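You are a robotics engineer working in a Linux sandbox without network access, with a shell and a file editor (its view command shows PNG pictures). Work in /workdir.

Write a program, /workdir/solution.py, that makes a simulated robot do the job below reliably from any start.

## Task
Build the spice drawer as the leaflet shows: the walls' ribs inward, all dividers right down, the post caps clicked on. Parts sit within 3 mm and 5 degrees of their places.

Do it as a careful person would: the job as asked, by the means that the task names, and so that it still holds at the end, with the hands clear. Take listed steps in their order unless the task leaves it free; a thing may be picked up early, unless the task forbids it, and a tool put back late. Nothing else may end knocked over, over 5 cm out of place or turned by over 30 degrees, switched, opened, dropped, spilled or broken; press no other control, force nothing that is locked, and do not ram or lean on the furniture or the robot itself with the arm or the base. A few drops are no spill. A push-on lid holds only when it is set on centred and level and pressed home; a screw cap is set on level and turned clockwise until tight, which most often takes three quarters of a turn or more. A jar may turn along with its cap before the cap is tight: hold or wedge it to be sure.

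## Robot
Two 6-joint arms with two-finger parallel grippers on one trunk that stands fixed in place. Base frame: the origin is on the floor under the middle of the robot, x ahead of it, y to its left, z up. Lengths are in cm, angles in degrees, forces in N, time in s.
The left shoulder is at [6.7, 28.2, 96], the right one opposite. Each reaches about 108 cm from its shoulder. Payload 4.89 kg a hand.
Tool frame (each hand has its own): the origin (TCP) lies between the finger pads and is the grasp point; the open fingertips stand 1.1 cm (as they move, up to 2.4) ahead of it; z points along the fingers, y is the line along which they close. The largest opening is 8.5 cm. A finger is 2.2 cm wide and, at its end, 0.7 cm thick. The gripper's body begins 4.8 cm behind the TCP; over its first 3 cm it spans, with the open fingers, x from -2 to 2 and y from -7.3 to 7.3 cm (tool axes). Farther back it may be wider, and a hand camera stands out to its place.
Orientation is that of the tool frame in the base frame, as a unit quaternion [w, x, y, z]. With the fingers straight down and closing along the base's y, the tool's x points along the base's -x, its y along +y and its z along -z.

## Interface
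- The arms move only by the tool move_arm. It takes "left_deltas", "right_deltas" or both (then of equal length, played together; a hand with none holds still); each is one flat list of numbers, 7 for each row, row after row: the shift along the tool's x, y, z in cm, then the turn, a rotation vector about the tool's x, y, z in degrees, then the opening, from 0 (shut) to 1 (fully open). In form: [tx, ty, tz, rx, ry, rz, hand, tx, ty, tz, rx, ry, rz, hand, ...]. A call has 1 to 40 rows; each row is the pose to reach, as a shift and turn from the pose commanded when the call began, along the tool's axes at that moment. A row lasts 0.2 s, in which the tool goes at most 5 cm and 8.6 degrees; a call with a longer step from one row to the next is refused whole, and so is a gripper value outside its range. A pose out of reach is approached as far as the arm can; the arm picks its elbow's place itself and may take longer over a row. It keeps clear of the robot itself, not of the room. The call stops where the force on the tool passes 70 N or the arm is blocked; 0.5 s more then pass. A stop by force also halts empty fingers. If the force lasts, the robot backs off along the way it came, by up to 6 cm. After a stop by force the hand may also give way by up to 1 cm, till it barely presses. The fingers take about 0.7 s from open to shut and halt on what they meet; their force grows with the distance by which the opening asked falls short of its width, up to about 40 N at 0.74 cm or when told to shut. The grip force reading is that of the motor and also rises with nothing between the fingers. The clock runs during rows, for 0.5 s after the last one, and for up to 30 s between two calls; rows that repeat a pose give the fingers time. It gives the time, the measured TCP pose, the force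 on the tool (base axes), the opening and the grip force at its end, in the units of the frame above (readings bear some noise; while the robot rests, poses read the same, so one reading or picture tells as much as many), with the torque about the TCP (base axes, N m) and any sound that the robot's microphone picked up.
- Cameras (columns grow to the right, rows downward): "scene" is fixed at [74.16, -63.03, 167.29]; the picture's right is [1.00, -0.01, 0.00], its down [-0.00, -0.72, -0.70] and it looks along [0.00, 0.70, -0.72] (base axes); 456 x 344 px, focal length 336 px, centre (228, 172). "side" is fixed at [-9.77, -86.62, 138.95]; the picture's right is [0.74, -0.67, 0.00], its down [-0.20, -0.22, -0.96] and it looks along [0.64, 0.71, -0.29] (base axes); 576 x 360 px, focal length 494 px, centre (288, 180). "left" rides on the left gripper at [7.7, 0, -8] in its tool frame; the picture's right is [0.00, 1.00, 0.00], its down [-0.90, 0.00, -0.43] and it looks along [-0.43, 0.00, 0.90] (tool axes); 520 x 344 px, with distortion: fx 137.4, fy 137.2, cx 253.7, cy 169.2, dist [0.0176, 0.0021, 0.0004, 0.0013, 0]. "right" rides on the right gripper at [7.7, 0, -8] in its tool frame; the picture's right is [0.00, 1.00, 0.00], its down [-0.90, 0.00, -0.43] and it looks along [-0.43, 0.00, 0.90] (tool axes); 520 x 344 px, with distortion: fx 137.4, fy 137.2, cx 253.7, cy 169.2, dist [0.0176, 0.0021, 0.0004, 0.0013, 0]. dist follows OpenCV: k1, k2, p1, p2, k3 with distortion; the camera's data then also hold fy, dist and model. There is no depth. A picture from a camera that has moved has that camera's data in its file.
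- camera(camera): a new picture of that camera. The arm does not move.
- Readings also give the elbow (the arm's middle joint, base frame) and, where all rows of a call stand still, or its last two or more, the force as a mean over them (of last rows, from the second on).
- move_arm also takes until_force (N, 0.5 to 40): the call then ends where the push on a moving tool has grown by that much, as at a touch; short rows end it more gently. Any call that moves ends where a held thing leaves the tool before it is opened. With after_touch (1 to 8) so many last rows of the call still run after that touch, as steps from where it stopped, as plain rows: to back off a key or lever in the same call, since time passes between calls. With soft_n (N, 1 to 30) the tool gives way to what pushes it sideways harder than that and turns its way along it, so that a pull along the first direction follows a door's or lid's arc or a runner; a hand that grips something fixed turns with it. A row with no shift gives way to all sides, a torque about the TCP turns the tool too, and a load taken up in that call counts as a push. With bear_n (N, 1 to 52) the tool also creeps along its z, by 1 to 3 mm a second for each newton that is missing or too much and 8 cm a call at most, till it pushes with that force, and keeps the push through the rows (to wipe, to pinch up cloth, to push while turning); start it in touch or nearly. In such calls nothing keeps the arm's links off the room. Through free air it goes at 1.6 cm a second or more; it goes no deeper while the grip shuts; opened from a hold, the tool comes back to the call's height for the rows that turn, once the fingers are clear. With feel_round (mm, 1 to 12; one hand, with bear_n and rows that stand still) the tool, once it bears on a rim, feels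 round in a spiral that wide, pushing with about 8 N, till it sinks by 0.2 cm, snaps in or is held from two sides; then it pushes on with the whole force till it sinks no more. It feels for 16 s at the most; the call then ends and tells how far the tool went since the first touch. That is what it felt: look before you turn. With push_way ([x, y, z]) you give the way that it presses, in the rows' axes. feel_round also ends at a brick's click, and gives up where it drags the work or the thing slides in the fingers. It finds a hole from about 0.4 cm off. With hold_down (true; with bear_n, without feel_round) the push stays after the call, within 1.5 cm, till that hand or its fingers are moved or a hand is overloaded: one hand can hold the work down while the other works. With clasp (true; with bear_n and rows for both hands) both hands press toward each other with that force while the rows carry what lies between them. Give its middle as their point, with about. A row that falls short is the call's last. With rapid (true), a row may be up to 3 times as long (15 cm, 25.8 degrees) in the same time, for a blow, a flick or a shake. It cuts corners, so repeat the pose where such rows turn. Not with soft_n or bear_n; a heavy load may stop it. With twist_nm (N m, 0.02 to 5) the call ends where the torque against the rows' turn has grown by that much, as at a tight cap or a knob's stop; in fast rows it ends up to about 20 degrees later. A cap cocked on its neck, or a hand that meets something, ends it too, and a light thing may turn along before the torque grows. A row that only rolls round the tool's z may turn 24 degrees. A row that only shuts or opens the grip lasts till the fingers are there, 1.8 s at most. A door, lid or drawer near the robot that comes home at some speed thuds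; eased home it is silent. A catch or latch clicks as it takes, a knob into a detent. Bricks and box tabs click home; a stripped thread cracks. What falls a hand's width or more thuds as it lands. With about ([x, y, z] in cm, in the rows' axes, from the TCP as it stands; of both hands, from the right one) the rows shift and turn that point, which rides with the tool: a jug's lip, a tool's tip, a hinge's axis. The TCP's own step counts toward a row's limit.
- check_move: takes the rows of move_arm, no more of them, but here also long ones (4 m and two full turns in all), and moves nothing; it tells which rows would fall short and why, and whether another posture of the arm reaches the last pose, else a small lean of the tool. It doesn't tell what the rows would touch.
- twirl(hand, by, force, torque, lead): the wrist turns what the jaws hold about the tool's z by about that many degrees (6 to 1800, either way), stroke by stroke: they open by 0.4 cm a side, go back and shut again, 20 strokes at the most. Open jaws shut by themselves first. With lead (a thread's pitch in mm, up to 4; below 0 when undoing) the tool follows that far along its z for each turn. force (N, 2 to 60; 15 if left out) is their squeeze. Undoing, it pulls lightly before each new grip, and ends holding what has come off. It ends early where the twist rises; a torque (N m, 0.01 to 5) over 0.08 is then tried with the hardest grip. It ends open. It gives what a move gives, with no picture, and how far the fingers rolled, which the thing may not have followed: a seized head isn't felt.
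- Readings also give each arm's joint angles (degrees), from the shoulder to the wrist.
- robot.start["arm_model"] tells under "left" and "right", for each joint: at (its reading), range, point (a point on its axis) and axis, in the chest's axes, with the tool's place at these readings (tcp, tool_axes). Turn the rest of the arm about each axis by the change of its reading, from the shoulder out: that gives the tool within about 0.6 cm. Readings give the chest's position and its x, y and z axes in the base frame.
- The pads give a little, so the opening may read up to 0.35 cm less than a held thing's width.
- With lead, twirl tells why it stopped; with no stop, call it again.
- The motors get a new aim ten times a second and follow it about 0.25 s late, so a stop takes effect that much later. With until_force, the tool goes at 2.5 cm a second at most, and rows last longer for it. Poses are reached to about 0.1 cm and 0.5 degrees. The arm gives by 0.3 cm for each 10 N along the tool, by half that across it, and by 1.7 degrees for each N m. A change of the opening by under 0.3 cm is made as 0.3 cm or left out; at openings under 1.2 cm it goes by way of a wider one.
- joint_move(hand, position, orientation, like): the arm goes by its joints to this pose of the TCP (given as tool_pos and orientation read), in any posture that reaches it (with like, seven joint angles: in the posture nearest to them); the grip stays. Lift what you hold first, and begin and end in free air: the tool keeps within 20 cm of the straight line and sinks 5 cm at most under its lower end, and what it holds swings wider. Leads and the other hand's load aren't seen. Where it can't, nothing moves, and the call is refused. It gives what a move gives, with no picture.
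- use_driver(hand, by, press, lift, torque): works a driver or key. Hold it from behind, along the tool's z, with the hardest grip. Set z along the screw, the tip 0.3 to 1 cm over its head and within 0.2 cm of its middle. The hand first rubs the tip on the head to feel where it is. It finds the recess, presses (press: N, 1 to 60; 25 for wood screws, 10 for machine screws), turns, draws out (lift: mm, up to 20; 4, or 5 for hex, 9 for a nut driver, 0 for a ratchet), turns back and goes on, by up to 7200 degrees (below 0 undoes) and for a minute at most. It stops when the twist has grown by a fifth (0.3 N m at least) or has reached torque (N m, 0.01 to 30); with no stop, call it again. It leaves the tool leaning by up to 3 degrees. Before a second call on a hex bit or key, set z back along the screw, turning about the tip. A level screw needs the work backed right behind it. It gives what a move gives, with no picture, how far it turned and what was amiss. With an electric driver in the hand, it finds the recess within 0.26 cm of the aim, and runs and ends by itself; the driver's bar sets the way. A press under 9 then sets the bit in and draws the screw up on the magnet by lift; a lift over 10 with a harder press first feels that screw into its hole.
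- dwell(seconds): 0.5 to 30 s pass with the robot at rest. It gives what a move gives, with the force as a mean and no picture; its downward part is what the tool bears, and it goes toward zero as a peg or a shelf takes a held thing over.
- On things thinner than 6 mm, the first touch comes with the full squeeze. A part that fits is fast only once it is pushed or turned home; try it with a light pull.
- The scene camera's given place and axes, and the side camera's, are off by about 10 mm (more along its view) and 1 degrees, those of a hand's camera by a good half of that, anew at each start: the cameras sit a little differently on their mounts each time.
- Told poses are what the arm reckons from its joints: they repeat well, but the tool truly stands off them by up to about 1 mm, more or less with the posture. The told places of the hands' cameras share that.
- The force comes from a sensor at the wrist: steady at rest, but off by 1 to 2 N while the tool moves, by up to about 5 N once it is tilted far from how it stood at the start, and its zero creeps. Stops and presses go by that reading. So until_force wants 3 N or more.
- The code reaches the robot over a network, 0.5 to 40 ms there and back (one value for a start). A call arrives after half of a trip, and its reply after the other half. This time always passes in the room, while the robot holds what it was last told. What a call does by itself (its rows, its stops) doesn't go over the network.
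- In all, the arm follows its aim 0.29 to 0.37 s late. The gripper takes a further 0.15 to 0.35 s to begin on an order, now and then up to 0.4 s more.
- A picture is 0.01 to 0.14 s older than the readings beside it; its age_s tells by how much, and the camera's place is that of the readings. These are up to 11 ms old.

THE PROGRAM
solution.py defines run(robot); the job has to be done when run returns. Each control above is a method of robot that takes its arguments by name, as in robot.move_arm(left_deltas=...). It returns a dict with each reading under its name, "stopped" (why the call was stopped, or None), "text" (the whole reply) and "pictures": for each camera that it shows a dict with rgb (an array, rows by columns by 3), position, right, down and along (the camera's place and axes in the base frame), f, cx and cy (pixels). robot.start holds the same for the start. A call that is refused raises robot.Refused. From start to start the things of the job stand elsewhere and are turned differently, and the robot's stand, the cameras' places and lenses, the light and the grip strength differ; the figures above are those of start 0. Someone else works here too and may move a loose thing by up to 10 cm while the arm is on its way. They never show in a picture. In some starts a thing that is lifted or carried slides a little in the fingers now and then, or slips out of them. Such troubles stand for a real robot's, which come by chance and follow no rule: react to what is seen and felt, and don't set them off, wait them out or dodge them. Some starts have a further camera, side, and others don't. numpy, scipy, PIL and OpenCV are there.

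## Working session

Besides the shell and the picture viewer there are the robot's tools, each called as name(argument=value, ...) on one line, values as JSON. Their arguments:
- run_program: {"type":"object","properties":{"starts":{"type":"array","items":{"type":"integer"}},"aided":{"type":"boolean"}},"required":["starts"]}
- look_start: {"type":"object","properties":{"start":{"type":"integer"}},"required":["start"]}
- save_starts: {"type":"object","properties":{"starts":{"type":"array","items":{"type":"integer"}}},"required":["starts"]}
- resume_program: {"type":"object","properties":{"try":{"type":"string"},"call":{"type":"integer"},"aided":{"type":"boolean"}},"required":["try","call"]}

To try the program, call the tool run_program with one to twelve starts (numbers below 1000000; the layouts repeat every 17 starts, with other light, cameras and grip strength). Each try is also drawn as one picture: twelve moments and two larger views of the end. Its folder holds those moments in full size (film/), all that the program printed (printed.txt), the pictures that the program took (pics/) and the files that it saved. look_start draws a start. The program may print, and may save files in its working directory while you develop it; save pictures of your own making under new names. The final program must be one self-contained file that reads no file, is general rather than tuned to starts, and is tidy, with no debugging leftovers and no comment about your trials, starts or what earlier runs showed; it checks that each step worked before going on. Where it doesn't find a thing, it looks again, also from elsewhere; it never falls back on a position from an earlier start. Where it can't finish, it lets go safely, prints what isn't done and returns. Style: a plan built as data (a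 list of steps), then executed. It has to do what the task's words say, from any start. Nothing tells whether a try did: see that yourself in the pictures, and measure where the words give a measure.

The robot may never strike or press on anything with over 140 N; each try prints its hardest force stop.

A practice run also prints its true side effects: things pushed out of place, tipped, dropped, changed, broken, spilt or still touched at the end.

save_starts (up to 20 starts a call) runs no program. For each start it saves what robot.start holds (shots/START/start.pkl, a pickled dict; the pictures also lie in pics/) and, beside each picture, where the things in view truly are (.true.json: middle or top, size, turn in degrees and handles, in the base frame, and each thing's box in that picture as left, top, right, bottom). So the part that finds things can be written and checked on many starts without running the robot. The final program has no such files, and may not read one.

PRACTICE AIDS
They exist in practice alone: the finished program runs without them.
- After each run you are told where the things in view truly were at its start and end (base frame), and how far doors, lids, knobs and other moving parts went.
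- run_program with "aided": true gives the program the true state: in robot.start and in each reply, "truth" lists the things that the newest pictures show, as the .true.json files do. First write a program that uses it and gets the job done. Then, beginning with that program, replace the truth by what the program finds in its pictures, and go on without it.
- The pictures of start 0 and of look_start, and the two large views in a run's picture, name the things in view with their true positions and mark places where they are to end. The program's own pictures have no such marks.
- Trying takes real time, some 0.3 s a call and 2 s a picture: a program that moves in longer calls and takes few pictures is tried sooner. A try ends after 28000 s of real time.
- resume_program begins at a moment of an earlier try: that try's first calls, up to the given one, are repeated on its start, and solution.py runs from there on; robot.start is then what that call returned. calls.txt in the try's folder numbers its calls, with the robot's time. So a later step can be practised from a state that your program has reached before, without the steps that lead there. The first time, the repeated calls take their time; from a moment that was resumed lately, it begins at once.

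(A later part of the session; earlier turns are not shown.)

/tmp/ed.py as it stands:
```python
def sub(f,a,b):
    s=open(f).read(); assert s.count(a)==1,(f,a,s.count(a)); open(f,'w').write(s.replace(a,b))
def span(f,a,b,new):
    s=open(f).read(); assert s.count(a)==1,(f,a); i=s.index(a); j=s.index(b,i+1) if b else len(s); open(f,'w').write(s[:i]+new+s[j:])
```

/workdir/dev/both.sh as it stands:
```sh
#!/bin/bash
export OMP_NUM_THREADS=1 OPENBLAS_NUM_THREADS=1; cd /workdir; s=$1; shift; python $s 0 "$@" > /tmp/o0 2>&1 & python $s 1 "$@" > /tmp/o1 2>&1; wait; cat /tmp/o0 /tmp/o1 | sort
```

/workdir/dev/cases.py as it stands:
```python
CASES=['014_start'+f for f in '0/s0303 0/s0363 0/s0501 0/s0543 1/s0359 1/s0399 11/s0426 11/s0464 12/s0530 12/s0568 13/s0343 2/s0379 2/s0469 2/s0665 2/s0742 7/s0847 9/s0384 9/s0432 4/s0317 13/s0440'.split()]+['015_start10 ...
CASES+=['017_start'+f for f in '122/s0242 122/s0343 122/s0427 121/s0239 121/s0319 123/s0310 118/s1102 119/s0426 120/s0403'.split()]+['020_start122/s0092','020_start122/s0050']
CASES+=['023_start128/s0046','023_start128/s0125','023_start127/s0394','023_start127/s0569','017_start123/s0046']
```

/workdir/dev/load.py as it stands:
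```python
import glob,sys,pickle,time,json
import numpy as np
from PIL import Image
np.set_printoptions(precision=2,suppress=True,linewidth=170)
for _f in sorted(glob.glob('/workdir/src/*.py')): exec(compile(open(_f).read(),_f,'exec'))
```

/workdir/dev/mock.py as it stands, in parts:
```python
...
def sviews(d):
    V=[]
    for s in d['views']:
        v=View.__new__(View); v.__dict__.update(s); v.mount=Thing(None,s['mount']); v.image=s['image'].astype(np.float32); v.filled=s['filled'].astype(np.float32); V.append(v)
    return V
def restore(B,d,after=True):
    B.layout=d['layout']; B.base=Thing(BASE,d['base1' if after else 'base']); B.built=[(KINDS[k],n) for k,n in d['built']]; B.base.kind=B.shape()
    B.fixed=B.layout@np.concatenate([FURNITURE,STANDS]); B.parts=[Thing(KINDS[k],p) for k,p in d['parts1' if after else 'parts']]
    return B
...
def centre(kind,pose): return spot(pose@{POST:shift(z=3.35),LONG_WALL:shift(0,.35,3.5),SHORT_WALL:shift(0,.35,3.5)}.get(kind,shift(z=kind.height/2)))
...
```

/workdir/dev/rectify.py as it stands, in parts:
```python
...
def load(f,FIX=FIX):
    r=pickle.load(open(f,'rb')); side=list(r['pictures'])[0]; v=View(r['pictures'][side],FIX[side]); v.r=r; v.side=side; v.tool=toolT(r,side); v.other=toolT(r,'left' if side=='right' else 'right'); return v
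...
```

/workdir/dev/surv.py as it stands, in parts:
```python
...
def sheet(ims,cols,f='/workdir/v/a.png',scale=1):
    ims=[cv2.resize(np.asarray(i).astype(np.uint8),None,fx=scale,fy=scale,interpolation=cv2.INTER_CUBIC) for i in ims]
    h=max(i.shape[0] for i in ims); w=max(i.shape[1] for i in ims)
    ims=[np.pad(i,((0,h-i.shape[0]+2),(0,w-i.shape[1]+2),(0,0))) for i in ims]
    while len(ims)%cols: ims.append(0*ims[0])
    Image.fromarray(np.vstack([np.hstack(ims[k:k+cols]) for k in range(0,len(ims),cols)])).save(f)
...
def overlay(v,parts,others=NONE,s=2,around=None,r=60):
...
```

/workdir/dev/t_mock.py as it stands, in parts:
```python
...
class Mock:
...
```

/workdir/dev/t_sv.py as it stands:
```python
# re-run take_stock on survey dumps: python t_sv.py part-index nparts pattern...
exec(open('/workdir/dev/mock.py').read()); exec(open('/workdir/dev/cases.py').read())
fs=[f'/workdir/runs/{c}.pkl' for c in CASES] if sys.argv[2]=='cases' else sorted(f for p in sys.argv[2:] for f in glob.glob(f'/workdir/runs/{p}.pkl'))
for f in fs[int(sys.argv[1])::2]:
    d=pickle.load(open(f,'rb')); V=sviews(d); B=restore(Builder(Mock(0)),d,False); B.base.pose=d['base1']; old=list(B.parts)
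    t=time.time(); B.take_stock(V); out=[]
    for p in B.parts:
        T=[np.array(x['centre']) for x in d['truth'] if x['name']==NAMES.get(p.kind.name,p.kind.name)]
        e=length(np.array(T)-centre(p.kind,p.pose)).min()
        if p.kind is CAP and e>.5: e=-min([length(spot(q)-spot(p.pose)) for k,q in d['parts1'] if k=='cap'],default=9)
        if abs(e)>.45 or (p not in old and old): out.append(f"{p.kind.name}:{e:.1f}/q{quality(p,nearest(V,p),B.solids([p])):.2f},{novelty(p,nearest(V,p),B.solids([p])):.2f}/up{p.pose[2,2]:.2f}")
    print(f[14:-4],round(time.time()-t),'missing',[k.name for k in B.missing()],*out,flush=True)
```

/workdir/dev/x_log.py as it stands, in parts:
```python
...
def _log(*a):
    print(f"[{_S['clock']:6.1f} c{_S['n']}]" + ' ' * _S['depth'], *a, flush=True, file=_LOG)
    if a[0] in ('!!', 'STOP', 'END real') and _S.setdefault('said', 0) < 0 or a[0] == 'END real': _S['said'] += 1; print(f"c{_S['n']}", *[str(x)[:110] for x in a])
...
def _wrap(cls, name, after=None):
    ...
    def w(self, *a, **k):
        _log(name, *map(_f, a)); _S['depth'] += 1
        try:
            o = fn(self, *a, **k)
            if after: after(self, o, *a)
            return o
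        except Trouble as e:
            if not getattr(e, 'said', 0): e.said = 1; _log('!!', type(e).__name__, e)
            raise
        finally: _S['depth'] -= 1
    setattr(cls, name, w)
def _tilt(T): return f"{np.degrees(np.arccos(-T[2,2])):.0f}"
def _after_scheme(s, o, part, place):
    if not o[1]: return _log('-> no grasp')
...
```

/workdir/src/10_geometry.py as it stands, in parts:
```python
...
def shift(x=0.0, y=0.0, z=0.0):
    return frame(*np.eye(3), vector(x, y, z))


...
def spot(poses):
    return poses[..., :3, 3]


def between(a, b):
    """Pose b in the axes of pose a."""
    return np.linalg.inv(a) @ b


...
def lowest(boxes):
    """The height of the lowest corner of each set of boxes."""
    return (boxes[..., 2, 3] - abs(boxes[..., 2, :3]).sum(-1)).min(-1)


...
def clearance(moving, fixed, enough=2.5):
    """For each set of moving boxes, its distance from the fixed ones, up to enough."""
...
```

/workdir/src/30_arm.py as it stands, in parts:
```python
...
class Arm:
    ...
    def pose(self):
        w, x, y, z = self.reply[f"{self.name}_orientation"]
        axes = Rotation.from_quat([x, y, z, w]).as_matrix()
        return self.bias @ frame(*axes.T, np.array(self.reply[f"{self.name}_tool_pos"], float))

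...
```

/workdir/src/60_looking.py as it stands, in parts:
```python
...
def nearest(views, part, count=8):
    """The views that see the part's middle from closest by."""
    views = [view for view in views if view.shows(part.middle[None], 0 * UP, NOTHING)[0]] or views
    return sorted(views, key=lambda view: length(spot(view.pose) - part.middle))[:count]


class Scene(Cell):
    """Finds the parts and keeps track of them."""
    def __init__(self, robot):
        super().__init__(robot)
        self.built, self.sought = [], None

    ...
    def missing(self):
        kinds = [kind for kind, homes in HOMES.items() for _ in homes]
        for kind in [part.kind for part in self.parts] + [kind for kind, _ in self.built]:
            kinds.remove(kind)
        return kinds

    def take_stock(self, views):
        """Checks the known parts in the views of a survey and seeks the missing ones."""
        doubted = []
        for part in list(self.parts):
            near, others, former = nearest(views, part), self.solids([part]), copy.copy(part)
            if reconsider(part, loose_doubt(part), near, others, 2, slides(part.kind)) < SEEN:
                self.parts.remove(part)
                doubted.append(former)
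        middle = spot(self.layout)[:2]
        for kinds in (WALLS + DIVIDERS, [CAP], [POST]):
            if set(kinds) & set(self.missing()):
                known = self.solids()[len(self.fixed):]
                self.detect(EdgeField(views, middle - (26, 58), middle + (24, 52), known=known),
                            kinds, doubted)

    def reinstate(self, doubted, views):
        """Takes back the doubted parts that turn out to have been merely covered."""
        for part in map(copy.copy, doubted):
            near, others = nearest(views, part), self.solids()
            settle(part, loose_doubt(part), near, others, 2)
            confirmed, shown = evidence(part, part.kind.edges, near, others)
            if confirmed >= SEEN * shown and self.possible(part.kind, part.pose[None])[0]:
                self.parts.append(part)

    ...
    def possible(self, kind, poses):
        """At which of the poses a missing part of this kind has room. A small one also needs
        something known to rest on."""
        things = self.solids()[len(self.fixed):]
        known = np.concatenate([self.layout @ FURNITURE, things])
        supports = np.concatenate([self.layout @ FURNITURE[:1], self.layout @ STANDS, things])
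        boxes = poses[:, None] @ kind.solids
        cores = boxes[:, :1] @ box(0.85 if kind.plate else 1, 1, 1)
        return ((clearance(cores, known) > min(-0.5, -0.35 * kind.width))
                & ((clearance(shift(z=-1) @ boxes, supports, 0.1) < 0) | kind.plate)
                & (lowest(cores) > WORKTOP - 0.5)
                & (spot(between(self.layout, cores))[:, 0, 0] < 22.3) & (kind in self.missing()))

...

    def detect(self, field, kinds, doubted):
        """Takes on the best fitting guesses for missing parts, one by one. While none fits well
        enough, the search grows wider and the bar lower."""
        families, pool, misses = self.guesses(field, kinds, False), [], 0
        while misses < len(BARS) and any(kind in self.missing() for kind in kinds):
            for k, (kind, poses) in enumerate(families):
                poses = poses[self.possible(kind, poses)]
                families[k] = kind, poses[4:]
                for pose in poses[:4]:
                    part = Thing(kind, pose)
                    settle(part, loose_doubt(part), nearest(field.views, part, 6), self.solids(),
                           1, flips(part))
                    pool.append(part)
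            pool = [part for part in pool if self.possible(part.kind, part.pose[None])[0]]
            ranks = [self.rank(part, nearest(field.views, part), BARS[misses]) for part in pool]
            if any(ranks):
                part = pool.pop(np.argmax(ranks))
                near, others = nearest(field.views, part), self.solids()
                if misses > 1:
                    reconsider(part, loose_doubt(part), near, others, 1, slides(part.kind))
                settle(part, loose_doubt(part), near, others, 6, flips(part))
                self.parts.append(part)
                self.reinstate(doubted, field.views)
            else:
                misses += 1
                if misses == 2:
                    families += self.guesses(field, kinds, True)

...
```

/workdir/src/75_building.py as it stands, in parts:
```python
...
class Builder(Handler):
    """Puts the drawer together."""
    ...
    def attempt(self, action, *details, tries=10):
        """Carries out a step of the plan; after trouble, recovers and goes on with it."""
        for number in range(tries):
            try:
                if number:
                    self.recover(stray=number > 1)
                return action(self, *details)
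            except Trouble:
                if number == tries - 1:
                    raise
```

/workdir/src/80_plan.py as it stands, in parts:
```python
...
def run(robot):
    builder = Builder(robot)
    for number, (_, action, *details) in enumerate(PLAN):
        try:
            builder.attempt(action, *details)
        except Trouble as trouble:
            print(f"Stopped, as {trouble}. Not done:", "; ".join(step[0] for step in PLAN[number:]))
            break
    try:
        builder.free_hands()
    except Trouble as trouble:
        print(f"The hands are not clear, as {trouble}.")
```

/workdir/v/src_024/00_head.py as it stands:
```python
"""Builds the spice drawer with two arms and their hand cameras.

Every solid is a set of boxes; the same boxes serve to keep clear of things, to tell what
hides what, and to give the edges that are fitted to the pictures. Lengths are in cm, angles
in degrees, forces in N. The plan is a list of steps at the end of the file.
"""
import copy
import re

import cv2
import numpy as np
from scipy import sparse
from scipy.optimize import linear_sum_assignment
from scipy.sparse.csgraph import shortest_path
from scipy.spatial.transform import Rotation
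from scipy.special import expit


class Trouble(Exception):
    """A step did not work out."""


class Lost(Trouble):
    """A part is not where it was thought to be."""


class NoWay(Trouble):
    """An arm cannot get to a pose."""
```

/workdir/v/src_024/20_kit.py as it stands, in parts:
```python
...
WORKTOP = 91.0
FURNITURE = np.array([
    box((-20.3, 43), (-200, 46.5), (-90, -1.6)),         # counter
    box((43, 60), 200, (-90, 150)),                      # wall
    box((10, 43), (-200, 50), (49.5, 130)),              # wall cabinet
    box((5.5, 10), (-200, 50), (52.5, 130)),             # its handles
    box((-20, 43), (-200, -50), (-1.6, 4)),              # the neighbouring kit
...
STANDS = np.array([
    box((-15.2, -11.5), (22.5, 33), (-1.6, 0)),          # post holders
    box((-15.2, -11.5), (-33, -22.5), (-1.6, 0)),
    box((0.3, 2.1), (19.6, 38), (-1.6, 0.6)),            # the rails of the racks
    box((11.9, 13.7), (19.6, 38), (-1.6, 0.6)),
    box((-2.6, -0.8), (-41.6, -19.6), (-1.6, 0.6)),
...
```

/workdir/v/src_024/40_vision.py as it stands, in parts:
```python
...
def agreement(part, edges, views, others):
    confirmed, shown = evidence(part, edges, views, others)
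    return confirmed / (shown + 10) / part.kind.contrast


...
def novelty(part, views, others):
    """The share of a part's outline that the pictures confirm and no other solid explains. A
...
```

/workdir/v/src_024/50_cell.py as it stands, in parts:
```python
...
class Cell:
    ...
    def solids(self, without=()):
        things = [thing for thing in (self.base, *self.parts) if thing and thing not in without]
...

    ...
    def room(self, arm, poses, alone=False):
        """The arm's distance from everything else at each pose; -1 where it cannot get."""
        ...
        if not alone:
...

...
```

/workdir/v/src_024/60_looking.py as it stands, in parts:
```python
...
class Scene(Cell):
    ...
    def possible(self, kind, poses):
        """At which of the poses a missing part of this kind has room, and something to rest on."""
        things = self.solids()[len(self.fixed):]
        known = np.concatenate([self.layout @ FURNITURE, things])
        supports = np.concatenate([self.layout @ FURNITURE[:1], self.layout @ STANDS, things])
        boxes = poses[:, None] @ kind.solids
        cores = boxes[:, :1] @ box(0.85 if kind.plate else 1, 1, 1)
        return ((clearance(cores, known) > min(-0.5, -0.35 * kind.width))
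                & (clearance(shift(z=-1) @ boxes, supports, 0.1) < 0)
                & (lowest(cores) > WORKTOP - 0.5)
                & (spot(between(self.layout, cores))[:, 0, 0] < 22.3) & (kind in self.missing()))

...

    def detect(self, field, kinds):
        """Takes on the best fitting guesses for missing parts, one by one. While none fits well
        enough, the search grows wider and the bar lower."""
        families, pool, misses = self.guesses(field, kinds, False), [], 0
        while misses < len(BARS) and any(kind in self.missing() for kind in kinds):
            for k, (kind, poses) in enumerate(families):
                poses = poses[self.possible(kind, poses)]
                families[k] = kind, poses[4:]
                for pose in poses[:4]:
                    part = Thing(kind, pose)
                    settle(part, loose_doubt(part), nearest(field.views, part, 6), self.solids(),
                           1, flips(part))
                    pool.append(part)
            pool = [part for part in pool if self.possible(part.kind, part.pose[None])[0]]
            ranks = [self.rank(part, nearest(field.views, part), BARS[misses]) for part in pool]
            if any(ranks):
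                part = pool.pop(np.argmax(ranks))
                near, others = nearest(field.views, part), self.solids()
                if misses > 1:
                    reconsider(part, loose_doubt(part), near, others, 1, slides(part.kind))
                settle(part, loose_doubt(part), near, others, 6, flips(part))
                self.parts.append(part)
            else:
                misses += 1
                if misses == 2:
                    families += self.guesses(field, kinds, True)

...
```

```bash
cd /workdir; export OMP_NUM_THREADS=1 OPENBLAS_NUM_THREADS=1; cat > /tmp/e1.py <<'E'
exec(open('/tmp/ed.py').read())
sub('src/00_head.py','''    """An arm cannot get to a pose."""
''','''    """An arm cannot get to a pose."""


# A search or a fit that is left with nothing to work on counts as trouble, too.
SETBACKS = (Trouble, ValueError, IndexError, cv2.error)
''')
sub('src/75_building.py','''            except Trouble:
                if number == tries - 1:''','''            except SETBACKS:
                if number == tries - 1:''')
s=open('src/80_plan.py').read().replace('except Trouble as trouble','except SETBACKS as trouble'); open('src/80_plan.py','w').write(s)
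sub('dev/x_log.py','''            if not getattr(e, 'said', 0): e.said = 1; _log('!!', type(e).__name__, e)
            raise
''','''            if not getattr(e, 'said', 0): e.said = 1; _log('!!', type(e).__name__, e)
            raise
        except Exception as e:
            if not getattr(e, 'said', 0): e.said = 1; _log('!! BUG', traceback.format_exc()); print('BUG', repr(e))
            raise
''')
E
python /tmp/e1.py; ./build.sh; (dev/both.sh dev/t_mock.py 1 2 2>&1 | tail -5); cat dev/t_plan.py | head -30
```

```text
2026 solution.py
1 robot 1260 cpu 83 route 11 {0: 135, 30: 66, -30: 1} []
1 robot 1260 cpu 92 route 13 {0: 135, 30: 66, -30: 1} []
2 robot 1116 cpu 63 route 8 {0: 112, 30: 64} []
FileNotFoundError: [Errno 2] No such file or directory: '/workdir/v/stock0.pkl'
Traceback (most recent call last):
exec(open('/workdir/dev/load.py').read()); exec(open('/workdir/dev/surv.py').read())
from scipy.optimize import linear_sum_assignment
KINDS={k.name:k for k in HOMES}
def scene(n):
    parts,b=pickle.load(open(f'/workdir/v/stock{n}.pkl','rb'))
    S=Scene(Dummy); S.base=Thing(BASE,b); S.layout=b; S.fixed=b@np.concatenate([FURNITURE,STANDS]); S.parts=[Thing(KINDS[k],p) for k,p in parts]; return S
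def desc(G,g):
    T=G.tools[g]@shift(z=fingertip(G.kind.width)); return f'{T[0,3]:.0f}/{T[2,3]:.1f}/{np.degrees(np.arctan2(-T[0,2],-T[2,2])):.0f}'
def best(S,kind,poses,parts):
    G=GRASPS[kind]
    put=np.array([[G.costs(arm,pose,S.solids())[0]+G.flaws for arm in S.arms] for pose in poses])
    take=np.array([[G.costs(arm,p.pose,S.solids([p]))[0] for arm in S.arms] for p in parts])
    tot=put[:,None]+take
    j=linear_sum_assignment(np.minimum(tot.min((2,3)),50))[1][0]
    a,g=np.unravel_index(tot[0,j].argmin(),tot.shape[2:])
    return tot[0,j,a,g],S.arms[a],parts[j],g,take[j].min(),put[0].min()
if __name__=='__main__':
  X=float(sys.argv[1])
  for n in map(int,sys.argv[2:]):
    S=scene(n); t=time.time(); line=f'{n} {spot(S.base.pose)[:2].round()} '
    caps=[p for p in S.parts if p.kind is CAP and between(S.base.pose,p.pose)[0,3]>14]
    def slide(x,y=0):
        d=shift(x-S.base.pose[0,3],y+S.layout[1,3]-S.base.pose[1,3]); S.base.pose=d@S.base.pose
        for p in caps: p.pose=d@p.pose
    for p in caps:
        T=S.base.pose@shift(0,4-8*caps.index(p))
        c,arm,part,g,tk,pt=best(S,CAP,[T],[p]); line+=f' st:{c:.1f}'+(f'{spot(between(S.layout,p.pose)).round(1)}' if c>50 else ''); p.pose=T
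    for kind,homes in HOMES.items():
        line+=f' | '
        for i,home in enumerate(homes):
```

```bash
cd /workdir; cp /tmp/o0 /tmp/old0 2>/dev/null; time dev/both.sh dev/t_sv.py cases > /tmp/cases.txt; cut -c1-200 /tmp/cases.txt
```

```text
Still running in the background as job /tmp/bash_jobs.1000/dc2c7ff3c25e (pid 9555).
```

```bash
cut -c1-200 /tmp/cases.txt
```

```text
014_start0/s0303 30 missing [] long wall:0.2/q0.66,0.61/up0.03
014_start0/s0363 39 missing [] long wall:0.2/q0.55,0.41/up0.00 cap:-0.0/q0.64,0.61/up1.00 cap:-0.0/q0.61,0.43/up1.00
014_start0/s0501 34 missing [] short wall:0.2/q0.54,0.46/up0.00 cap:-8.4/q0.40,0.26/up1.00
014_start0/s0543 30 missing [] short wall:0.2/q0.56,0.49/up0.01
014_start1/s0359 42 missing [] long wall:60.3/q0.61,0.44/up0.14
014_start1/s0399 40 missing [] long wall:68.2/q0.34,0.14/up0.01 long wall:0.1/q0.56,0.48/up0.87
014_start11/s0426 32 missing [] short wall:0.1/q0.62,0.51/up0.90
014_start11/s0464 36 missing [] short wall:0.1/q0.61,0.50/up0.90
014_start12/s0530 29 missing [] short wall:0.1/q0.56,0.41/up0.01
014_start12/s0568 43 missing ['short wall']
014_start13/s0343 38 missing [] long wall:0.2/q0.64,0.57/up0.02 cap:0.1/q0.64,0.47/up1.00
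014_start13/s0440 48 missing ['long wall']
014_start2/s0379 34 missing [] long wall:0.1/q0.57,0.51/up1.00
014_start2/s0469 37 missing [] short wall:0.1/q0.58,0.44/up-0.62
014_start2/s0665 7 missing [] short wall:20.6/q0.38,0.03/up0.17
014_start2/s0742 33 missing [] short wall:0.0/q0.54,0.46/up-0.01
014_start4/s0317 33 missing [] long wall:30.2/q0.60,0.42/up0.16
014_start7/s0847 37 missing [] short wall:0.0/q0.56,0.51/up-0.16
014_start9/s0384 40 missing [] long wall:0.1/q0.64,0.50/up0.64 cap:-0.0/q0.68,0.65/up1.00
014_start9/s0432 48 missing [] long wall:0.1/q0.65,0.53/up0.63
015_start103/s0383 14 missing [] long wall:0.2/q0.51,0.46/up1.00
015_start108/s0761 25 missing [] long divider:0.1/q0.63,0.44/up0.01
015_start110/s0372 12 missing [] short wall:0.1/q0.67,0.61/up1.00
017_start118/s1102 33 missing []
017_start119/s0426 37 missing [] long wall:0.1/q0.58,0.49/up-0.00
017_start120/s0403 43 missing [] short wall:0.1/q0.67,0.55/up0.01
017_start121/s0239 73 missing [] post:0.1/q0.43,0.32/up-0.01
017_start121/s0319 71 missing ['post']
017_start122/s0242 60 missing ['post']
017_start122/s0343 70 missing ['post']
017_start122/s0427 60 missing [] post:5.1/q0.40,0.35/up0.86
017_start123/s0046 95 missing []
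017_start123/s0310 41 missing [] long wall:0.2/q0.60,0.55/up-0.29 cap:-11.6/q0.51,0.35/up1.00
020_start122/s0050 69 missing [] post:9.8/q0.41,0.32/up0.77
020_start122/s0092 71 missing ['post']
023_start127/s0394 11 missing [] short wall:0.1/q0.70,0.63/up1.00
023_start127/s0569 8 missing [] cap:-0.0/q0.67,0.63/up1.00
023_start128/s0046 113 missing []
023_start128/s0125 15 missing [] cap:-0.0/q0.64,0.60/up1.00
```

```bash
cd /workdir; sed -i "s#glob.glob('/workdir/src/\*.py')#glob.glob(__import__('os').environ.get('SRC','/workdir/src')+'/*.py')#" dev/load.py; SRC=/workdir/v/src_024 dev/both.sh dev/t_sv.py 014_start1/s0359 014_start4/s0317 014_start12/s0568 014_start13/s0440 014_start0/s0501 017_start123/s0310; python - <<'E'
import pickle,numpy as np
for s in '014_start1/s0359','014_start4/s0317','014_start12/s0568','014_start13/s0440':
  d=pickle.load(open(f'/workdir/runs/{s}.pkl','rb')); print(s,d['base1'][:3,3].round(1),[(t['name'],t['centre'],t.get('tilt')) for t in d['truth'] if 'wall' in t['name']])
E
```

```text
014_start0/s0501 46 missing ['cap'] short wall:0.2/q0.54,0.46/up0.00
014_start1/s0359 38 missing [] long wall:0.0/q0.56,0.43/up0.87
014_start12/s0568 34 missing ['short wall']
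014_start13/s0440 36 missing ['long wall']
014_start4/s0317 36 missing [] long wall:66.3/q0.42,0.35/up0.98
017_start123/s0310 49 missing ['cap'] long wall:0.2/q0.60,0.55/up-0.29
014_start1/s0359 [82.3 -7.  92.6] [('long wall', [89.5, 25.3, 95.1], 6), ('short wall', [89.3, -43.3, 95.1], 0), ('long wall', [76.6, 27.4, 95.9], 30), ('short wall', [89.3, -46.9, 95.1], 0)]
014_start4/s0317 [77.3  2.9 92.6] [('long wall', [84.3, 35.6, 95.1], 0), ('short wall', [84.3, -33.3, 95.1], 0), ('long wall', [16.3, 51.8, 0.7], 90), ('short wall', [84.3, -36.9, 95.1], 0)]
014_start12/s0568 [72.7 13.1 92.6] [('long wall', [84.3, 13.1, 96.1], 0), ('short wall', [94.2, 4.7, 96.3], 89), ('long wall', [61.0, 13.1, 96.1], 0), ('short wall', [72.7, -1.6, 96.1], 0)]
014_start13/s0440 [71.9 12.9 92.6] [('long wall', [60.1, 12.9, 96.1], 0), ('short wall', [84.3, -23.3, 95.1], 0), ('long wall', [70.6, 104.1, 3.5], 180), ('short wall', [84.3, -26.9, 95.1], 0)]
```

```bash
cd /workdir; export OMP_NUM_THREADS=1 OPENBLAS_NUM_THREADS=1; cat > dev/t_tmp.py <<'E'
exec(open('/workdir/dev/mock.py').read())
ims=[]
for name in sys.argv[2:]:
    d=pickle.load(open(f'/workdir/runs/{name}.pkl','rb')); V=sviews(d); B=restore(Builder(Mock(0)),d,False); B.base.pose=d['base1']; old=list(B.parts); poses=[p.pose for p in old]
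    B.take_stock(V)
    for p,q in zip(old,poses):
        if p not in B.parts: print(name,'dropped',p.kind.name,spot(q))
    for p in B.parts:
        if p not in old:
            print(name,'new',p.kind.name,p.middle,p.pose[:3,0],p.pose[:3,2])
            if p.kind.plate==(len(sys.argv)==3):
              for v in nearest(V,p,4): ims.append(overlay(v,[p] if len(ims)%2 else [],B.solids([p]),2,p.middle,75))
sheet(ims,4); import shutil; shutil.copy('/workdir/v/a.png',f'/workdir/v/{sys.argv[1]}.png')
E
python dev/t_tmp.py b 014_start1/s0359 > /tmp/a0 & python dev/t_tmp.py c 014_start0/s0501 017_start123/s0310 > /tmp/a1; wait; cat /tmp/a0 /tmp/a1
```

```text
014_start1/s0359 new long wall [ 60.18 -30.64  97.  ] [-0.01  1.   -0.05] [-0.99 -0.    0.14]
014_start0/s0501 dropped cap [69.34  2.44 92.6 ]
014_start0/s0501 new short wall [71.9  -0.07 95.53] [-0.98  0.   -0.22] [0. 1. 0.]
014_start0/s0501 new cap [69.24  2.45 93.2 ] [ 1.  0. -0.] [0. 0. 1.]
017_start123/s0310 dropped cap [72.41  7.91 92.64]
017_start123/s0310 new long wall [74.88  8.51 93.98] [ 0.24 -0.97 -0.  ] [ 0.93  0.23 -0.29]
017_start123/s0310 new cap [72.75  7.91 93.24] [ 0.71  0.71 -0.  ] [ 0. -0.  1.]
```

View /workdir/v/b.png

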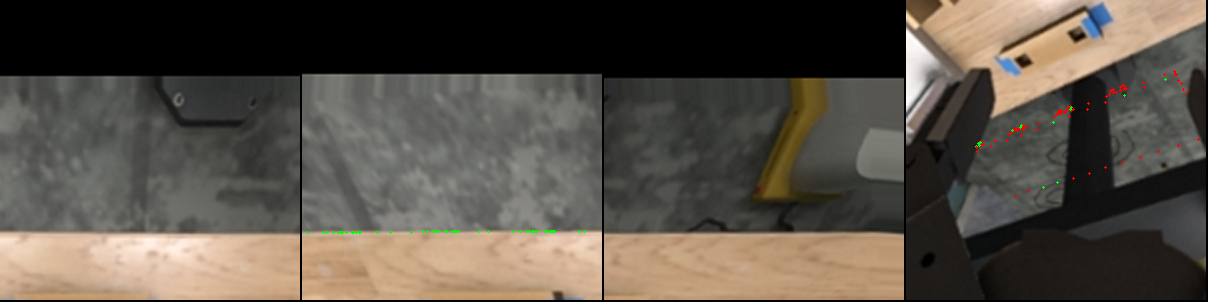

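```bash
cd /workdir; cat > /tmp/e1.py <<'E'
exec(open('/tmp/ed.py').read())
f='src/60_looking.py'
sub(f,'self.built, self.sought = [], None','self.built, self.doubted, self.sought = [], [], None')
sub(f,'''        doubted = []
''','''        self.doubted = []
''')
sub(f,'                doubted.append(former)','                self.doubted.append(former)')
sub(f,'kinds, doubted)\n','kinds)\n')
sub(f,'def reinstate(self, doubted, views)','def reinstate(self, views)')
sub(f,'map(copy.copy, doubted)','map(copy.copy, self.doubted)')
sub(f,'def detect(self, field, kinds, doubted):','def detect(self, field, kinds):')
sub(f,'self.reinstate(doubted, field.views)','self.reinstate(field.views)')
sub(f,'''        """At which of the poses a missing part of this kind has room. A small one also needs
        something known to rest on."""''','''        """At which of the poses a missing part of this kind has room, and something to rest on."""''')
sub(f,'''                & ((clearance(shift(z=-1) @ boxes, supports, 0.1) < 0) | kind.plate)
''','''                & (clearance(shift(z=-1) @ boxes, supports, 0.1) < 0)
''')
sub(f,'''        supports = np.concatenate([self.layout @ FURNITURE[:1], self.layout @ STANDS, things])
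''','''        supports = np.concatenate([self.layout @ FURNITURE[:1], self.layout @ STANDS, things,
                                   *(part.boxes for part in self.doubted)])
''')
E
python /tmp/e1.py; ls runs/024_*/s*.pkl | wc -l; time dev/both.sh dev/t_sv.py 014_start1/s0359 014_start4/s0317 014_start12/s0568 014_start13/s0440 014_start0/s0501 017_start123/s0310 024_start131/s0525 '024_start131/s03*' '024_start132/s0[3-9]*' '024_start133/s0[4-9]*' '024_start134/s0[3-9]*' '024_start134/s1[12]*' '024_start135/s0[3-9]*' '024_start135/s1001' '024_start136/s0711' | cut -c1-200
```

```text
47
014_start0/s0501 34 missing [] short wall:0.2/q0.54,0.46/up0.00 cap:-8.4/q0.40,0.26/up1.00
014_start1/s0359 38 missing [] long wall:0.0/q0.56,0.43/up0.87
014_start12/s0568 38 missing ['short wall']
014_start13/s0440 44 missing ['long wall']
014_start4/s0317 34 missing [] long wall:66.3/q0.42,0.35/up0.98
017_start123/s0310 35 missing [] long wall:0.2/q0.60,0.55/up-0.29 cap:-11.6/q0.51,0.35/up1.00
024_start131/s0306 40 missing [] cross divider:0.6/q0.61,0.54/up0.99 long wall:0.2/q0.51,0.39/up0.85 long wall:0.1/q0.49,0.34/up0.99
024_start131/s0348 48 missing [] long wall:0.2/q0.48,0.36/up0.85 long wall:0.1/q0.52,0.41/up0.99
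024_start131/s0525 50 missing [] short wall:0.1/q0.60,0.45/up0.00 cross divider:0.1/q0.53,0.37/up1.00
024_start132/s0394 40 missing [] long wall:0.0/q0.53,0.46/up-0.17 cap:0.1/q0.57,0.14/up1.00
024_start132/s0501 42 missing [] short wall:0.1/q0.65,0.52/up0.89 cap:0.1/q0.67,0.63/up1.00
024_start132/s0800 9 missing [] long divider:0.1/q0.61,0.55/up0.99
024_start133/s0490 11 missing [] cap:-0.0/q0.72,0.69/up1.00
024_start133/s0656 52 missing ['cap'] long divider:0.1/q0.59,0.46/up0.13
024_start133/s0913 0 missing []
024_start134/s0361 122 missing ['post'] long wall:29.2/q0.45,0.33/up0.14
024_start134/s0431 45 missing [] long wall:0.1/q0.59,0.52/up0.11 cap:-0.3/q0.44,0.38/up1.00
024_start134/s0532 58 missing [] long wall:0.0/q0.68,0.58/up0.00
024_start134/s0829 10 missing [] cap:-0.0/q0.69,0.65/up1.00
024_start134/s0912 43 missing [] long divider:0.1/q0.64,0.53/up-0.14
024_start134/s1115 33 missing [] cross divider:0.2/q0.59,0.53/up0.99
024_start134/s1205 30 missing [] cross divider:0.1/q0.67,0.50/up0.14
024_start135/s0351 44 missing [] long wall:0.1/q0.64,0.57/up-0.18 cap:-36.3/q0.22,0.06/up1.00
024_start135/s0596 9 missing [] cap:0.0/q0.68,0.64/up1.00
024_start135/s0760 44 missing [] long divider:0.1/q0.67,0.38/up0.03
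024_start135/s1001 25 missing []
024_start136/s0711 43 missing [] long divider:0.1/q0.62,0.42/up-0.01
real	9m15.898s
user	15m28.841s
sys	0m31.871s
```

```bash
cd /workdir; export OMP_NUM_THREADS=1 OPENBLAS_NUM_THREADS=1; cat > dev/t_tmp.py <<'E'
exec(open('/workdir/dev/mock.py').read())
name=sys.argv[1]
d=pickle.load(open(f'/workdir/runs/{name}.pkl','rb')); V=sviews(d); B=restore(Builder(Mock(0)),d,False); B.base.pose=d['base1']
print([(t['name'],t['centre'],t.get('tilt')) for t in d['truth'] if 'long wall' in t['name'] or 'post' in t['name']], d['built'], d['missing'])
print([(k,spot(p).round(1)) for k,p in d['parts1'] if 'long wall' in k or 'post' in k])
_rank=Scene.rank
def rank(s,part,views,bar):
    r=_rank(s,part,views,bar)
    if r: print('  ',bar,part.kind.name,centre(part.kind,part.pose).round(1),part.pose[2,:3].round(1),f'nov {novelty(part,views,s.solids()):.2f} ag {agreement(part,part.kind.edges,views,s.solids()):.2f}',round(r,2))
    return r
Scene.rank=rank
_d=Scene.detect
Scene.detect=lambda s,f,k,*a: _d(s,f,k,*a) if k[0].plate else None
B.take_stock(V)
E
python dev/t_tmp.py 024_start134/s0361 > /tmp/a0 & SRC=/workdir/v/src_024 python dev/t_tmp.py 024_start134/s0361 > /tmp/a1; wait; cut -c1-600 /tmp/a0; tail -n +3 /tmp/a1
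```

```text
[('corner post', [59.9, 18.0, 95.9], 0), ('corner post', [84.0, -11.9, 95.9], 0), ('corner post', [84.3, 18.0, 96.1], 5), ('corner post', [59.9, -12.0, 95.9], 0), ('long wall', [60.2, 3.0, 96.1], 0), ('long wall', [82.8, 21.1, 99.4], 19), ('post cap', [71.6, 44.7, 91.6], 0)] [('post', 1), ('post', 3), ('post', 2), ('long wall', 0)] ['post']
[('long wall', array([82.6, 22. , 96. ]))]
   0.33 long wall [ 55.2 -26.2  97.1] [-0.  -1.   0.1] nov 0.34 ag 0.45 4.22
   0.3 long wall [ 58.5 -20.3  95.8] [ 0.  -0.1  1. ] nov 0.31 ag 0.37 3.63
```

```bash
cd /workdir; cat > /tmp/e1.py <<'E'
exec(open('/tmp/ed.py').read())
f='src/60_looking.py'
span(f,'''        return ((clearance(cores, known)''','    def rank(','''        depth = spot(between(self.layout, cores))[:, 0, 0]
        return ((clearance(cores, known) > min(-0.5, -0.35 * kind.width))
                & (clearance(shift(z=-1) @ boxes, supports, 0.1) < 0)
                & (lowest(cores) > WORKTOP - 0.5) & (depth > -20) & (depth < 22.3)
                & (kind in self.missing()))

''')
E
python /tmp/e1.py; ./build.sh dev/x_log.py dev/x_drop.py
```

```text
2188 solution.py
```

run_program(starts=[137,138,139,140,141,142], aided=true)

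```text
start 137: the program ran to its end; ended at 1678 s after 794 calls; force stops 0; side effects: grid carrier was pushed out of place; picture: runs/026_start137/film.png
truly, at the start (base frame, cm): corner post middle [67.1, 11.4, 93.3], turned -138.0 degrees; corner post middle [73.1, -27.9, 92.7], turned -71.0 degrees; corner post middle [69.8, 31.4, 95.5], turned -74.0 degrees; corner post middle [68.0, -45.3, 92.4], turned 0.0 degrees; long wall middle [89.3, 25.6, 95.1], turned 0.0 degrees; short wall middle [89.3, -43.3, 95.1], turned 180.0 degrees; long wall middle [89.3, 29.2, 95.1], turned 0.0 degrees; short wall middle [89.3, -46.9, 95.1], turned 180.0 degrees; long divider middle [89.3, 14.5, 94.1], turned 0.0 degrees; long divider middle [89.3, 18.1, 94.1], turned 0.0 degrees; long divider middle [89.3, 21.7, 94.1], turned 0.0 degrees; cross divider middle [89.3, -28.5, 94.1], turned 0.0 degrees; cross divider middle [89.3, -32.1, 94.1], turned 0.0 degrees; cross divider middle [89.3, -35.7, 94.1], turned 0.0 degrees; cross divider middle [89.3, -39.3, 94.1], turned 0.0 degrees; post cap middle [78.8, 38.2, 91.6], turned 70.0 degrees
truly, at the end (base frame, cm): corner post middle [84.4, -21.9, 95.9], turned -90.0 degrees; corner post middle [84.5, 8.0, 95.9], turned 180.0 degrees; corner post middle [60.4, 8.1, 95.9], turned -90.0 degrees; corner post middle [60.4, -22.0, 95.9], turned 2.0 degrees; long wall middle [60.7, -6.9, 96.1], turned -90.0 degrees; short wall middle [92.2, -51.1, 92.6], turned -127.0 degrees; long wall middle [84.1, -7.0, 96.1], turned 90.0 degrees; short wall middle [72.4, -21.5, 96.1], turned 0.0 degrees; long divider middle [89.3, 14.5, 94.1], turned 0.0 degrees; long divider middle [89.3, 18.1, 94.1],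 turned 0.0 degrees; long divider middle [89.3, 21.7, 94.1], turned 0.0 degrees; cross divider middle [89.3, -28.5, 94.1], turned 0.0 degrees; cross divider middle [89.3, -32.0, 94.1], turned 0.0 degrees; cross divider middle [89.3, -35.7, 94.1], turned 0.0 degrees; cross divider middle [89.3, -39.2, 94.1], turned 0.0 degrees; post cap middle [78.8, 38.2, 91.6], turned 70.0 degrees
Stopped, as a short wall is missing. Not done: slide in the short walls; push the frame part of the way back; click on the four caps; slide in the long dividers; slide in the cross dividers; look the drawer over; push the drawer back to where the base lay
c794 END real 2044 pics 299

start 138: the program ran to its end; ended at 1087 s after 521 calls; force stops 0; side effects: spice long wall on the floor; picture: runs/026_start138/film.png
truly, at the start (base frame, cm): corner post middle [59.8, 26.7, 95.5], turned -25.0 degrees; corner post middle [69.1, -23.5, 95.5], turned 177.0 degrees; corner post middle [63.8, 34.0, 95.9], turned -90.0 degrees; corner post middle [68.5, -31.5, 95.5], turned -137.0 degrees; long wall middle [84.3, 35.7, 95.1], turned 0.0 degrees; short wall middle [84.3, -33.3, 95.1], turned -180.0 degrees; long wall middle [84.3, 39.3, 95.1], turned 0.0 degrees; short wall middle [84.3, -36.9, 95.1], turned -180.0 degrees; long divider middle [84.3, 24.5, 94.1], turned 0.0 degrees; long divider middle [84.3, 28.1, 94.1], turned 0.0 degrees; long divider middle [84.3, 31.7, 94.1], turned 0.0 degrees; cross divider middle [84.3, -18.5, 94.1], turned 0.0 degrees; cross divider middle [84.3, -22.1, 94.1], turned 0.0 degrees; cross divider middle [84.3, -25.7, 94.1], turned 0.0 degrees; cross divider middle [84.3, -29.3, 94.1], turned 0.0 degrees; post cap middle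 [71.2, 46.9, 91.6], turned -40.0 degrees
truly, at the end (base frame, cm): corner post middle [83.6, 18.0, 95.9], turned 0.0 degrees; corner post middle [83.5, -11.9, 95.9], turned 0.0 degrees; corner post middle [59.5, 18.0, 95.9], turned -90.0 degrees; corner post middle [59.5, -11.9, 95.9], turned -178.0 degrees; long wall middle [59.8, 3.1, 96.1], turned -90.0 degrees; short wall middle [84.3, -33.3, 95.1], turned -180.0 degrees; long wall middle [5.4, 46.0, 3.5], turned 139.0 degrees; short wall middle [84.3, -36.9, 95.1], turned -180.0 degrees; long divider middle [84.5, 24.5, 94.1], turned 0.0 degrees; long divider middle [84.5, 28.1, 94.1], turned 0.0 degrees; long divider middle [84.4, 31.9, 94.1], turned 0.0 degrees; cross divider middle [84.3, -18.4, 94.1], turned 0.0 degrees; cross divider middle [84.3, -22.1, 94.1], turned 0.0 degrees; cross divider middle [84.3, -25.7, 94.1], turned 0.0 degrees; cross divider middle [84.3, -29.3, 94.1], turned 0.0 degrees; post cap middle [71.2, 46.9, 91.6], turned -40.0 degrees
Stopped, as a long wall is missing. Not done: slide in the far long wall; slide in the short walls; push the frame part of the way back; click on the four caps; slide in the long dividers; slide in the cross dividers; look the drawer over; push the drawer back to where the base lay
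c521 END real 1243 pics 196

start 139: the program ran to its end; ended at 2703 s after 1288 calls; force stops 0; side effects: none; picture: runs/026_start139/film.png
truly, at the start (base frame, cm): corner post middle [68.9, 22.3, 93.3], turned -162.0 degrees; corner post middle [70.6, -22.4, 92.8], turned -87.0 degrees; corner post middle [72.0, 43.6, 95.5], turned 172.0 degrees; corner post middle [71.0, -27.5, 92.9], turned 0.0 degrees; long wall middle [84.3, 35.6, 95.1], turned 0.0 degrees; short wall middle [84.3, -33.3, 95.1], turned 180.0 degrees; long wall middle [84.3, 39.2, 95.1], turned 0.0 degrees; short wall middle [84.3, -36.9, 95.1], turned 180.0 degrees; long divider middle [84.3, 24.5, 94.1], turned 0.0 degrees; long divider middle [84.3, 28.1, 94.1], turned 0.0 degrees; long divider middle [84.3, 31.7, 94.1], turned 0.0 degrees; cross divider middle [84.3, -18.5, 94.1], turned 0.0 degrees; cross divider middle [86.7, -22.1, 94.1], turned 0.0 degrees; cross divider middle [84.3, -25.6, 94.1], turned 0.0 degrees; cross divider middle [84.5, -29.3, 94.1], turned 0.0 degrees; post cap middle [66.1, 39.8, 91.6], turned -174.0 degrees
truly, at the end (base frame, cm): corner post middle [89.0, -12.2, 95.9], turned -90.0 degrees; corner post middle [65.1, 17.8, 95.9], turned -179.0 degrees; corner post middle [89.1, 17.8, 95.9], turned 0.0 degrees; corner post middle [65.0, -12.1, 95.9], turned -2.0 degrees; long wall middle [88.7, 2.8, 96.1], turned 90.0 degrees; short wall middle [77.1, -11.8, 96.1], turned 0.0 degrees; long wall middle [65.5, 2.9, 96.1], turned -90.0 degrees; short wall middle [77.2, 17.5, 96.1], turned -180.0 degrees; long divider middle [71.3, 2.9, 95.1], turned 90.0 degrees; long divider middle [82.9, 2.8, 95.1], turned 90.0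 degrees; long divider middle [77.1, 2.9, 95.1], turned 90.0 degrees; cross divider middle [77.2, 11.6, 95.1], turned 0.0 degrees; cross divider middle [77.2, 5.8, 95.1], turned 0.0 degrees; cross divider middle [77.2, 0.0, 95.1], turned 0.0 degrees; cross divider middle [77.1, -5.8, 95.1], turned 0.0 degrees; post cap middle [65.1, 17.8, 100.3], turned 38.0 degrees
c1288 END real 2797 pics 437

start 140: the program ran to its end; ended at 1568 s after 746 calls; force stops 0; side effects: spice cap on the floor; picture: runs/026_start140/film.png
truly, at the start (base frame, cm): corner post middle [63.8, 27.5, 95.9], turned -90.0 degrees; corner post middle [70.5, -21.4, 92.9], turned -90.0 degrees; corner post middle [63.8, 34.0, 95.9], turned -90.0 degrees; corner post middle [64.4, -32.1, 95.5], turned 34.0 degrees; long wall middle [84.3, 35.6, 95.1], turned 0.0 degrees; short wall middle [84.3, -33.3, 95.1], turned 180.0 degrees; long wall middle [84.3, 39.2, 95.1], turned 0.0 degrees; short wall middle [84.3, -36.9, 95.1], turned 180.0 degrees; long divider middle [84.3, 24.5, 94.1], turned 0.0 degrees; long divider middle [84.3, 28.1, 94.1], turned 0.0 degrees; long divider middle [84.3, 31.7, 94.1], turned 0.0 degrees; cross divider middle [84.3, -18.5, 94.1], turned 0.0 degrees; cross divider middle [85.9, -22.2, 94.1], turned 0.0 degrees; cross divider middle [84.3, -25.7, 94.1], turned 0.0 degrees; cross divider middle [84.3, -29.3, 94.1], turned 0.0 degrees; post cap middle [62.7, 39.2, 91.6], turned -8.0 degrees
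truly, at the end (base frame, cm): corner post middle [83.5, 18.0, 95.9], turned -91.0 degrees; corner post middle [59.4, -11.9, 95.9], turned -90.0 degrees; corner post middle [59.5, 18.1, 95.9], turned -90.0 degrees; corner post middle [83.4, -12.0, 95.9], turned 179.0 degrees; long wall middle [59.8, 3.1, 96.1], turned -90.0 degrees; short wall middle [71.4, -11.5, 96.1], turned 0.0 degrees; long wall middle [83.1, 3.0, 96.1], turned 90.0 degrees; short wall middle [82.2, -16.0, 94.2], turned 180.0 degrees; long divider middle [84.3, 24.5, 94.1], turned 0.0 degrees; long divider middle [84.3, 28.1, 94.1], turned 0.0 degrees; long divider middle [84.3, 31.7, 94.1], turned 0.0 degrees; cross divider middle [84.3, -18.7, 94.1], turned 0.0 degrees; cross divider middle [85.9, -22.3, 94.1], turned 0.0 degrees; cross divider middle [84.3, -25.7, 94.1], turned 0.0 degrees; cross divider middle [84.3, -29.3, 94.1], turned 0.0 degrees; post cap middle [82.4, 104.8, 1.4], turned -29.0 degrees
Stopped, as a short wall is missing. Not done: slide in the short walls; push the frame part of the way back; click on the four caps; slide in the long dividers; slide in the cross dividers; look the drawer over; push the drawer back to where the base lay
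c746 END real 1762 pics 278

start 141: the program ran to its end; ended at 2033 s after 977 calls; force stops 0; side effects: none; picture: runs/026_start141/film.png
truly, at the start (base frame, cm): corner post middle [59.9, 28.0, 95.5], turned 150.0 degrees; corner post middle [63.8, -21.5, 95.9], turned -90.0 degrees; corner post middle [63.8, 34.0, 95.9], turned -90.0 degrees; corner post middle [69.6, -26.1, 95.5], turned -173.0 degrees; long wall middle [84.3, 35.7, 95.1], turned 0.0 degrees; short wall middle [84.3, -33.3, 95.1], turned -180.0 degrees; long wall middle [84.3, 39.3, 95.1], turned 0.0 degrees; short wall middle [84.3, -36.9, 95.1], turned -180.0 degrees; long divider middle [84.3, 24.5, 94.1], turned 0.0 degrees; long divider middle [84.3, 28.1, 94.1], turned 0.0 degrees; long divider middle [84.3, 31.7, 94.1], turned 0.0 degrees; cross divider middle [84.3, -18.5, 94.1], turned 0.0 degrees; cross divider middle [84.3, -22.1, 94.1], turned 0.0 degrees; cross divider middle [84.3, -25.7, 94.1], turned 0.0 degrees; cross divider middle [84.3, -29.3, 94.1], turned 0.0 degrees; post cap middle [76.8, 44.5, 91.6], turned 91.0 degrees
truly, at the end (base frame, cm): corner post middle [65.1, 18.0, 95.9], turned 92.0 degrees; corner post middle [89.1, 18.0, 95.9], turned -90.0 degrees; corner post middle [65.1, -11.9, 95.9], turned -92.0 degrees; corner post middle [89.1, -12.0, 95.9], turned 180.0 degrees; long wall middle [65.5, 3.0, 96.1], turned -90.0 degrees; short wall middle [77.2, 17.7, 96.1], turned 180.0 degrees; long wall middle [88.8, 3.0, 96.1], turned 90.0 degrees; short wall middle [77.2, -11.7, 96.1], turned 0.0 degrees; long divider middle [83.0, 3.0, 95.1], turned -90.0 degrees; long divider middle [77.2, 3.0, 95.1], turned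 90.0 degrees; long divider middle [71.4, 3.0, 95.1], turned 90.0 degrees; cross divider middle [77.2, 0.1, 95.1], turned 0.0 degrees; cross divider middle [77.2, -5.7, 95.1], turned 0.0 degrees; cross divider middle [77.2, 11.8, 95.1], turned 0.0 degrees; cross divider middle [77.2, 6.0, 95.1], turned 0.0 degrees; post cap middle [65.1, 18.0, 100.3], turned -114.0 degrees
c977 END real 2230 pics 316

start 142: the program ran to its end; ended at 1905 s after 943 calls; force stops 0; side effects: none; picture: runs/026_start142/film.png
truly, at the start (base frame, cm): corner post middle [62.1, 13.0, 95.5], turned -145.0 degrees; corner post middle [69.1, -36.1, 95.5], turned 170.0 degrees; corner post middle [63.8, 24.0, 95.9], turned -90.0 degrees; corner post middle [63.8, -38.0, 95.9], turned -90.0 degrees; long wall middle [84.3, 25.7, 95.1], turned 0.0 degrees; short wall middle [84.3, -43.3, 95.1], turned -180.0 degrees; long wall middle [84.3, 29.3, 95.1], turned 0.0 degrees; short wall middle [84.3, -46.9, 95.1], turned -180.0 degrees; long divider middle [84.3, 14.5, 94.1], turned 0.0 degrees; long divider middle [84.3, 18.1, 94.1], turned 0.0 degrees; long divider middle [84.3, 21.7, 94.1], turned 0.0 degrees; cross divider middle [84.3, -28.5, 94.1], turned 0.0 degrees; cross divider middle [84.3, -32.1, 94.1], turned 0.0 degrees; cross divider middle [84.3, -35.7, 94.1], turned 0.0 degrees; cross divider middle [84.3, -39.3, 94.1], turned 0.0 degrees; post cap middle [64.4, 30.1, 91.6], turned -91.0 degrees
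truly, at the end (base frame, cm): corner post middle [89.3, 8.0, 95.9], turned -90.0 degrees; corner post middle [65.2, -22.0, 95.9], turned 89.0 degrees; corner post middle [65.3, 8.0, 95.9], turned -90.0 degrees; corner post middle [89.2, -22.0, 95.9], turned 180.0 degrees; long wall middle [65.7, -6.9, 96.1], turned -90.0 degrees; short wall middle [77.3, 7.7, 96.1], turned -180.0 degrees; long wall middle [88.9, -6.9, 96.1], turned 90.0 degrees; short wall middle [77.3, -21.7, 96.1], turned 0.0 degrees; long divider middle [83.1, -6.9, 95.1], turned -90.0 degrees; long divider middle [71.5, -7.0, 95.1], turned 90.0 degrees; long divider middle [77.3, -7.0, 95.1], turned -90.0 degrees; cross divider middle [77.4, 1.8, 95.1], turned 0.0 degrees; cross divider middle [77.4, -4.0, 95.1], turned 0.0 degrees; cross divider middle [77.4, -9.8, 95.1], turned 0.0 degrees; cross divider middle [77.4, -15.7, 95.1], turned 0.0 degrees; post cap middle [65.3, 8.0, 100.3], turned 76.0 degrees
c943 END real 2168 pics 304
```

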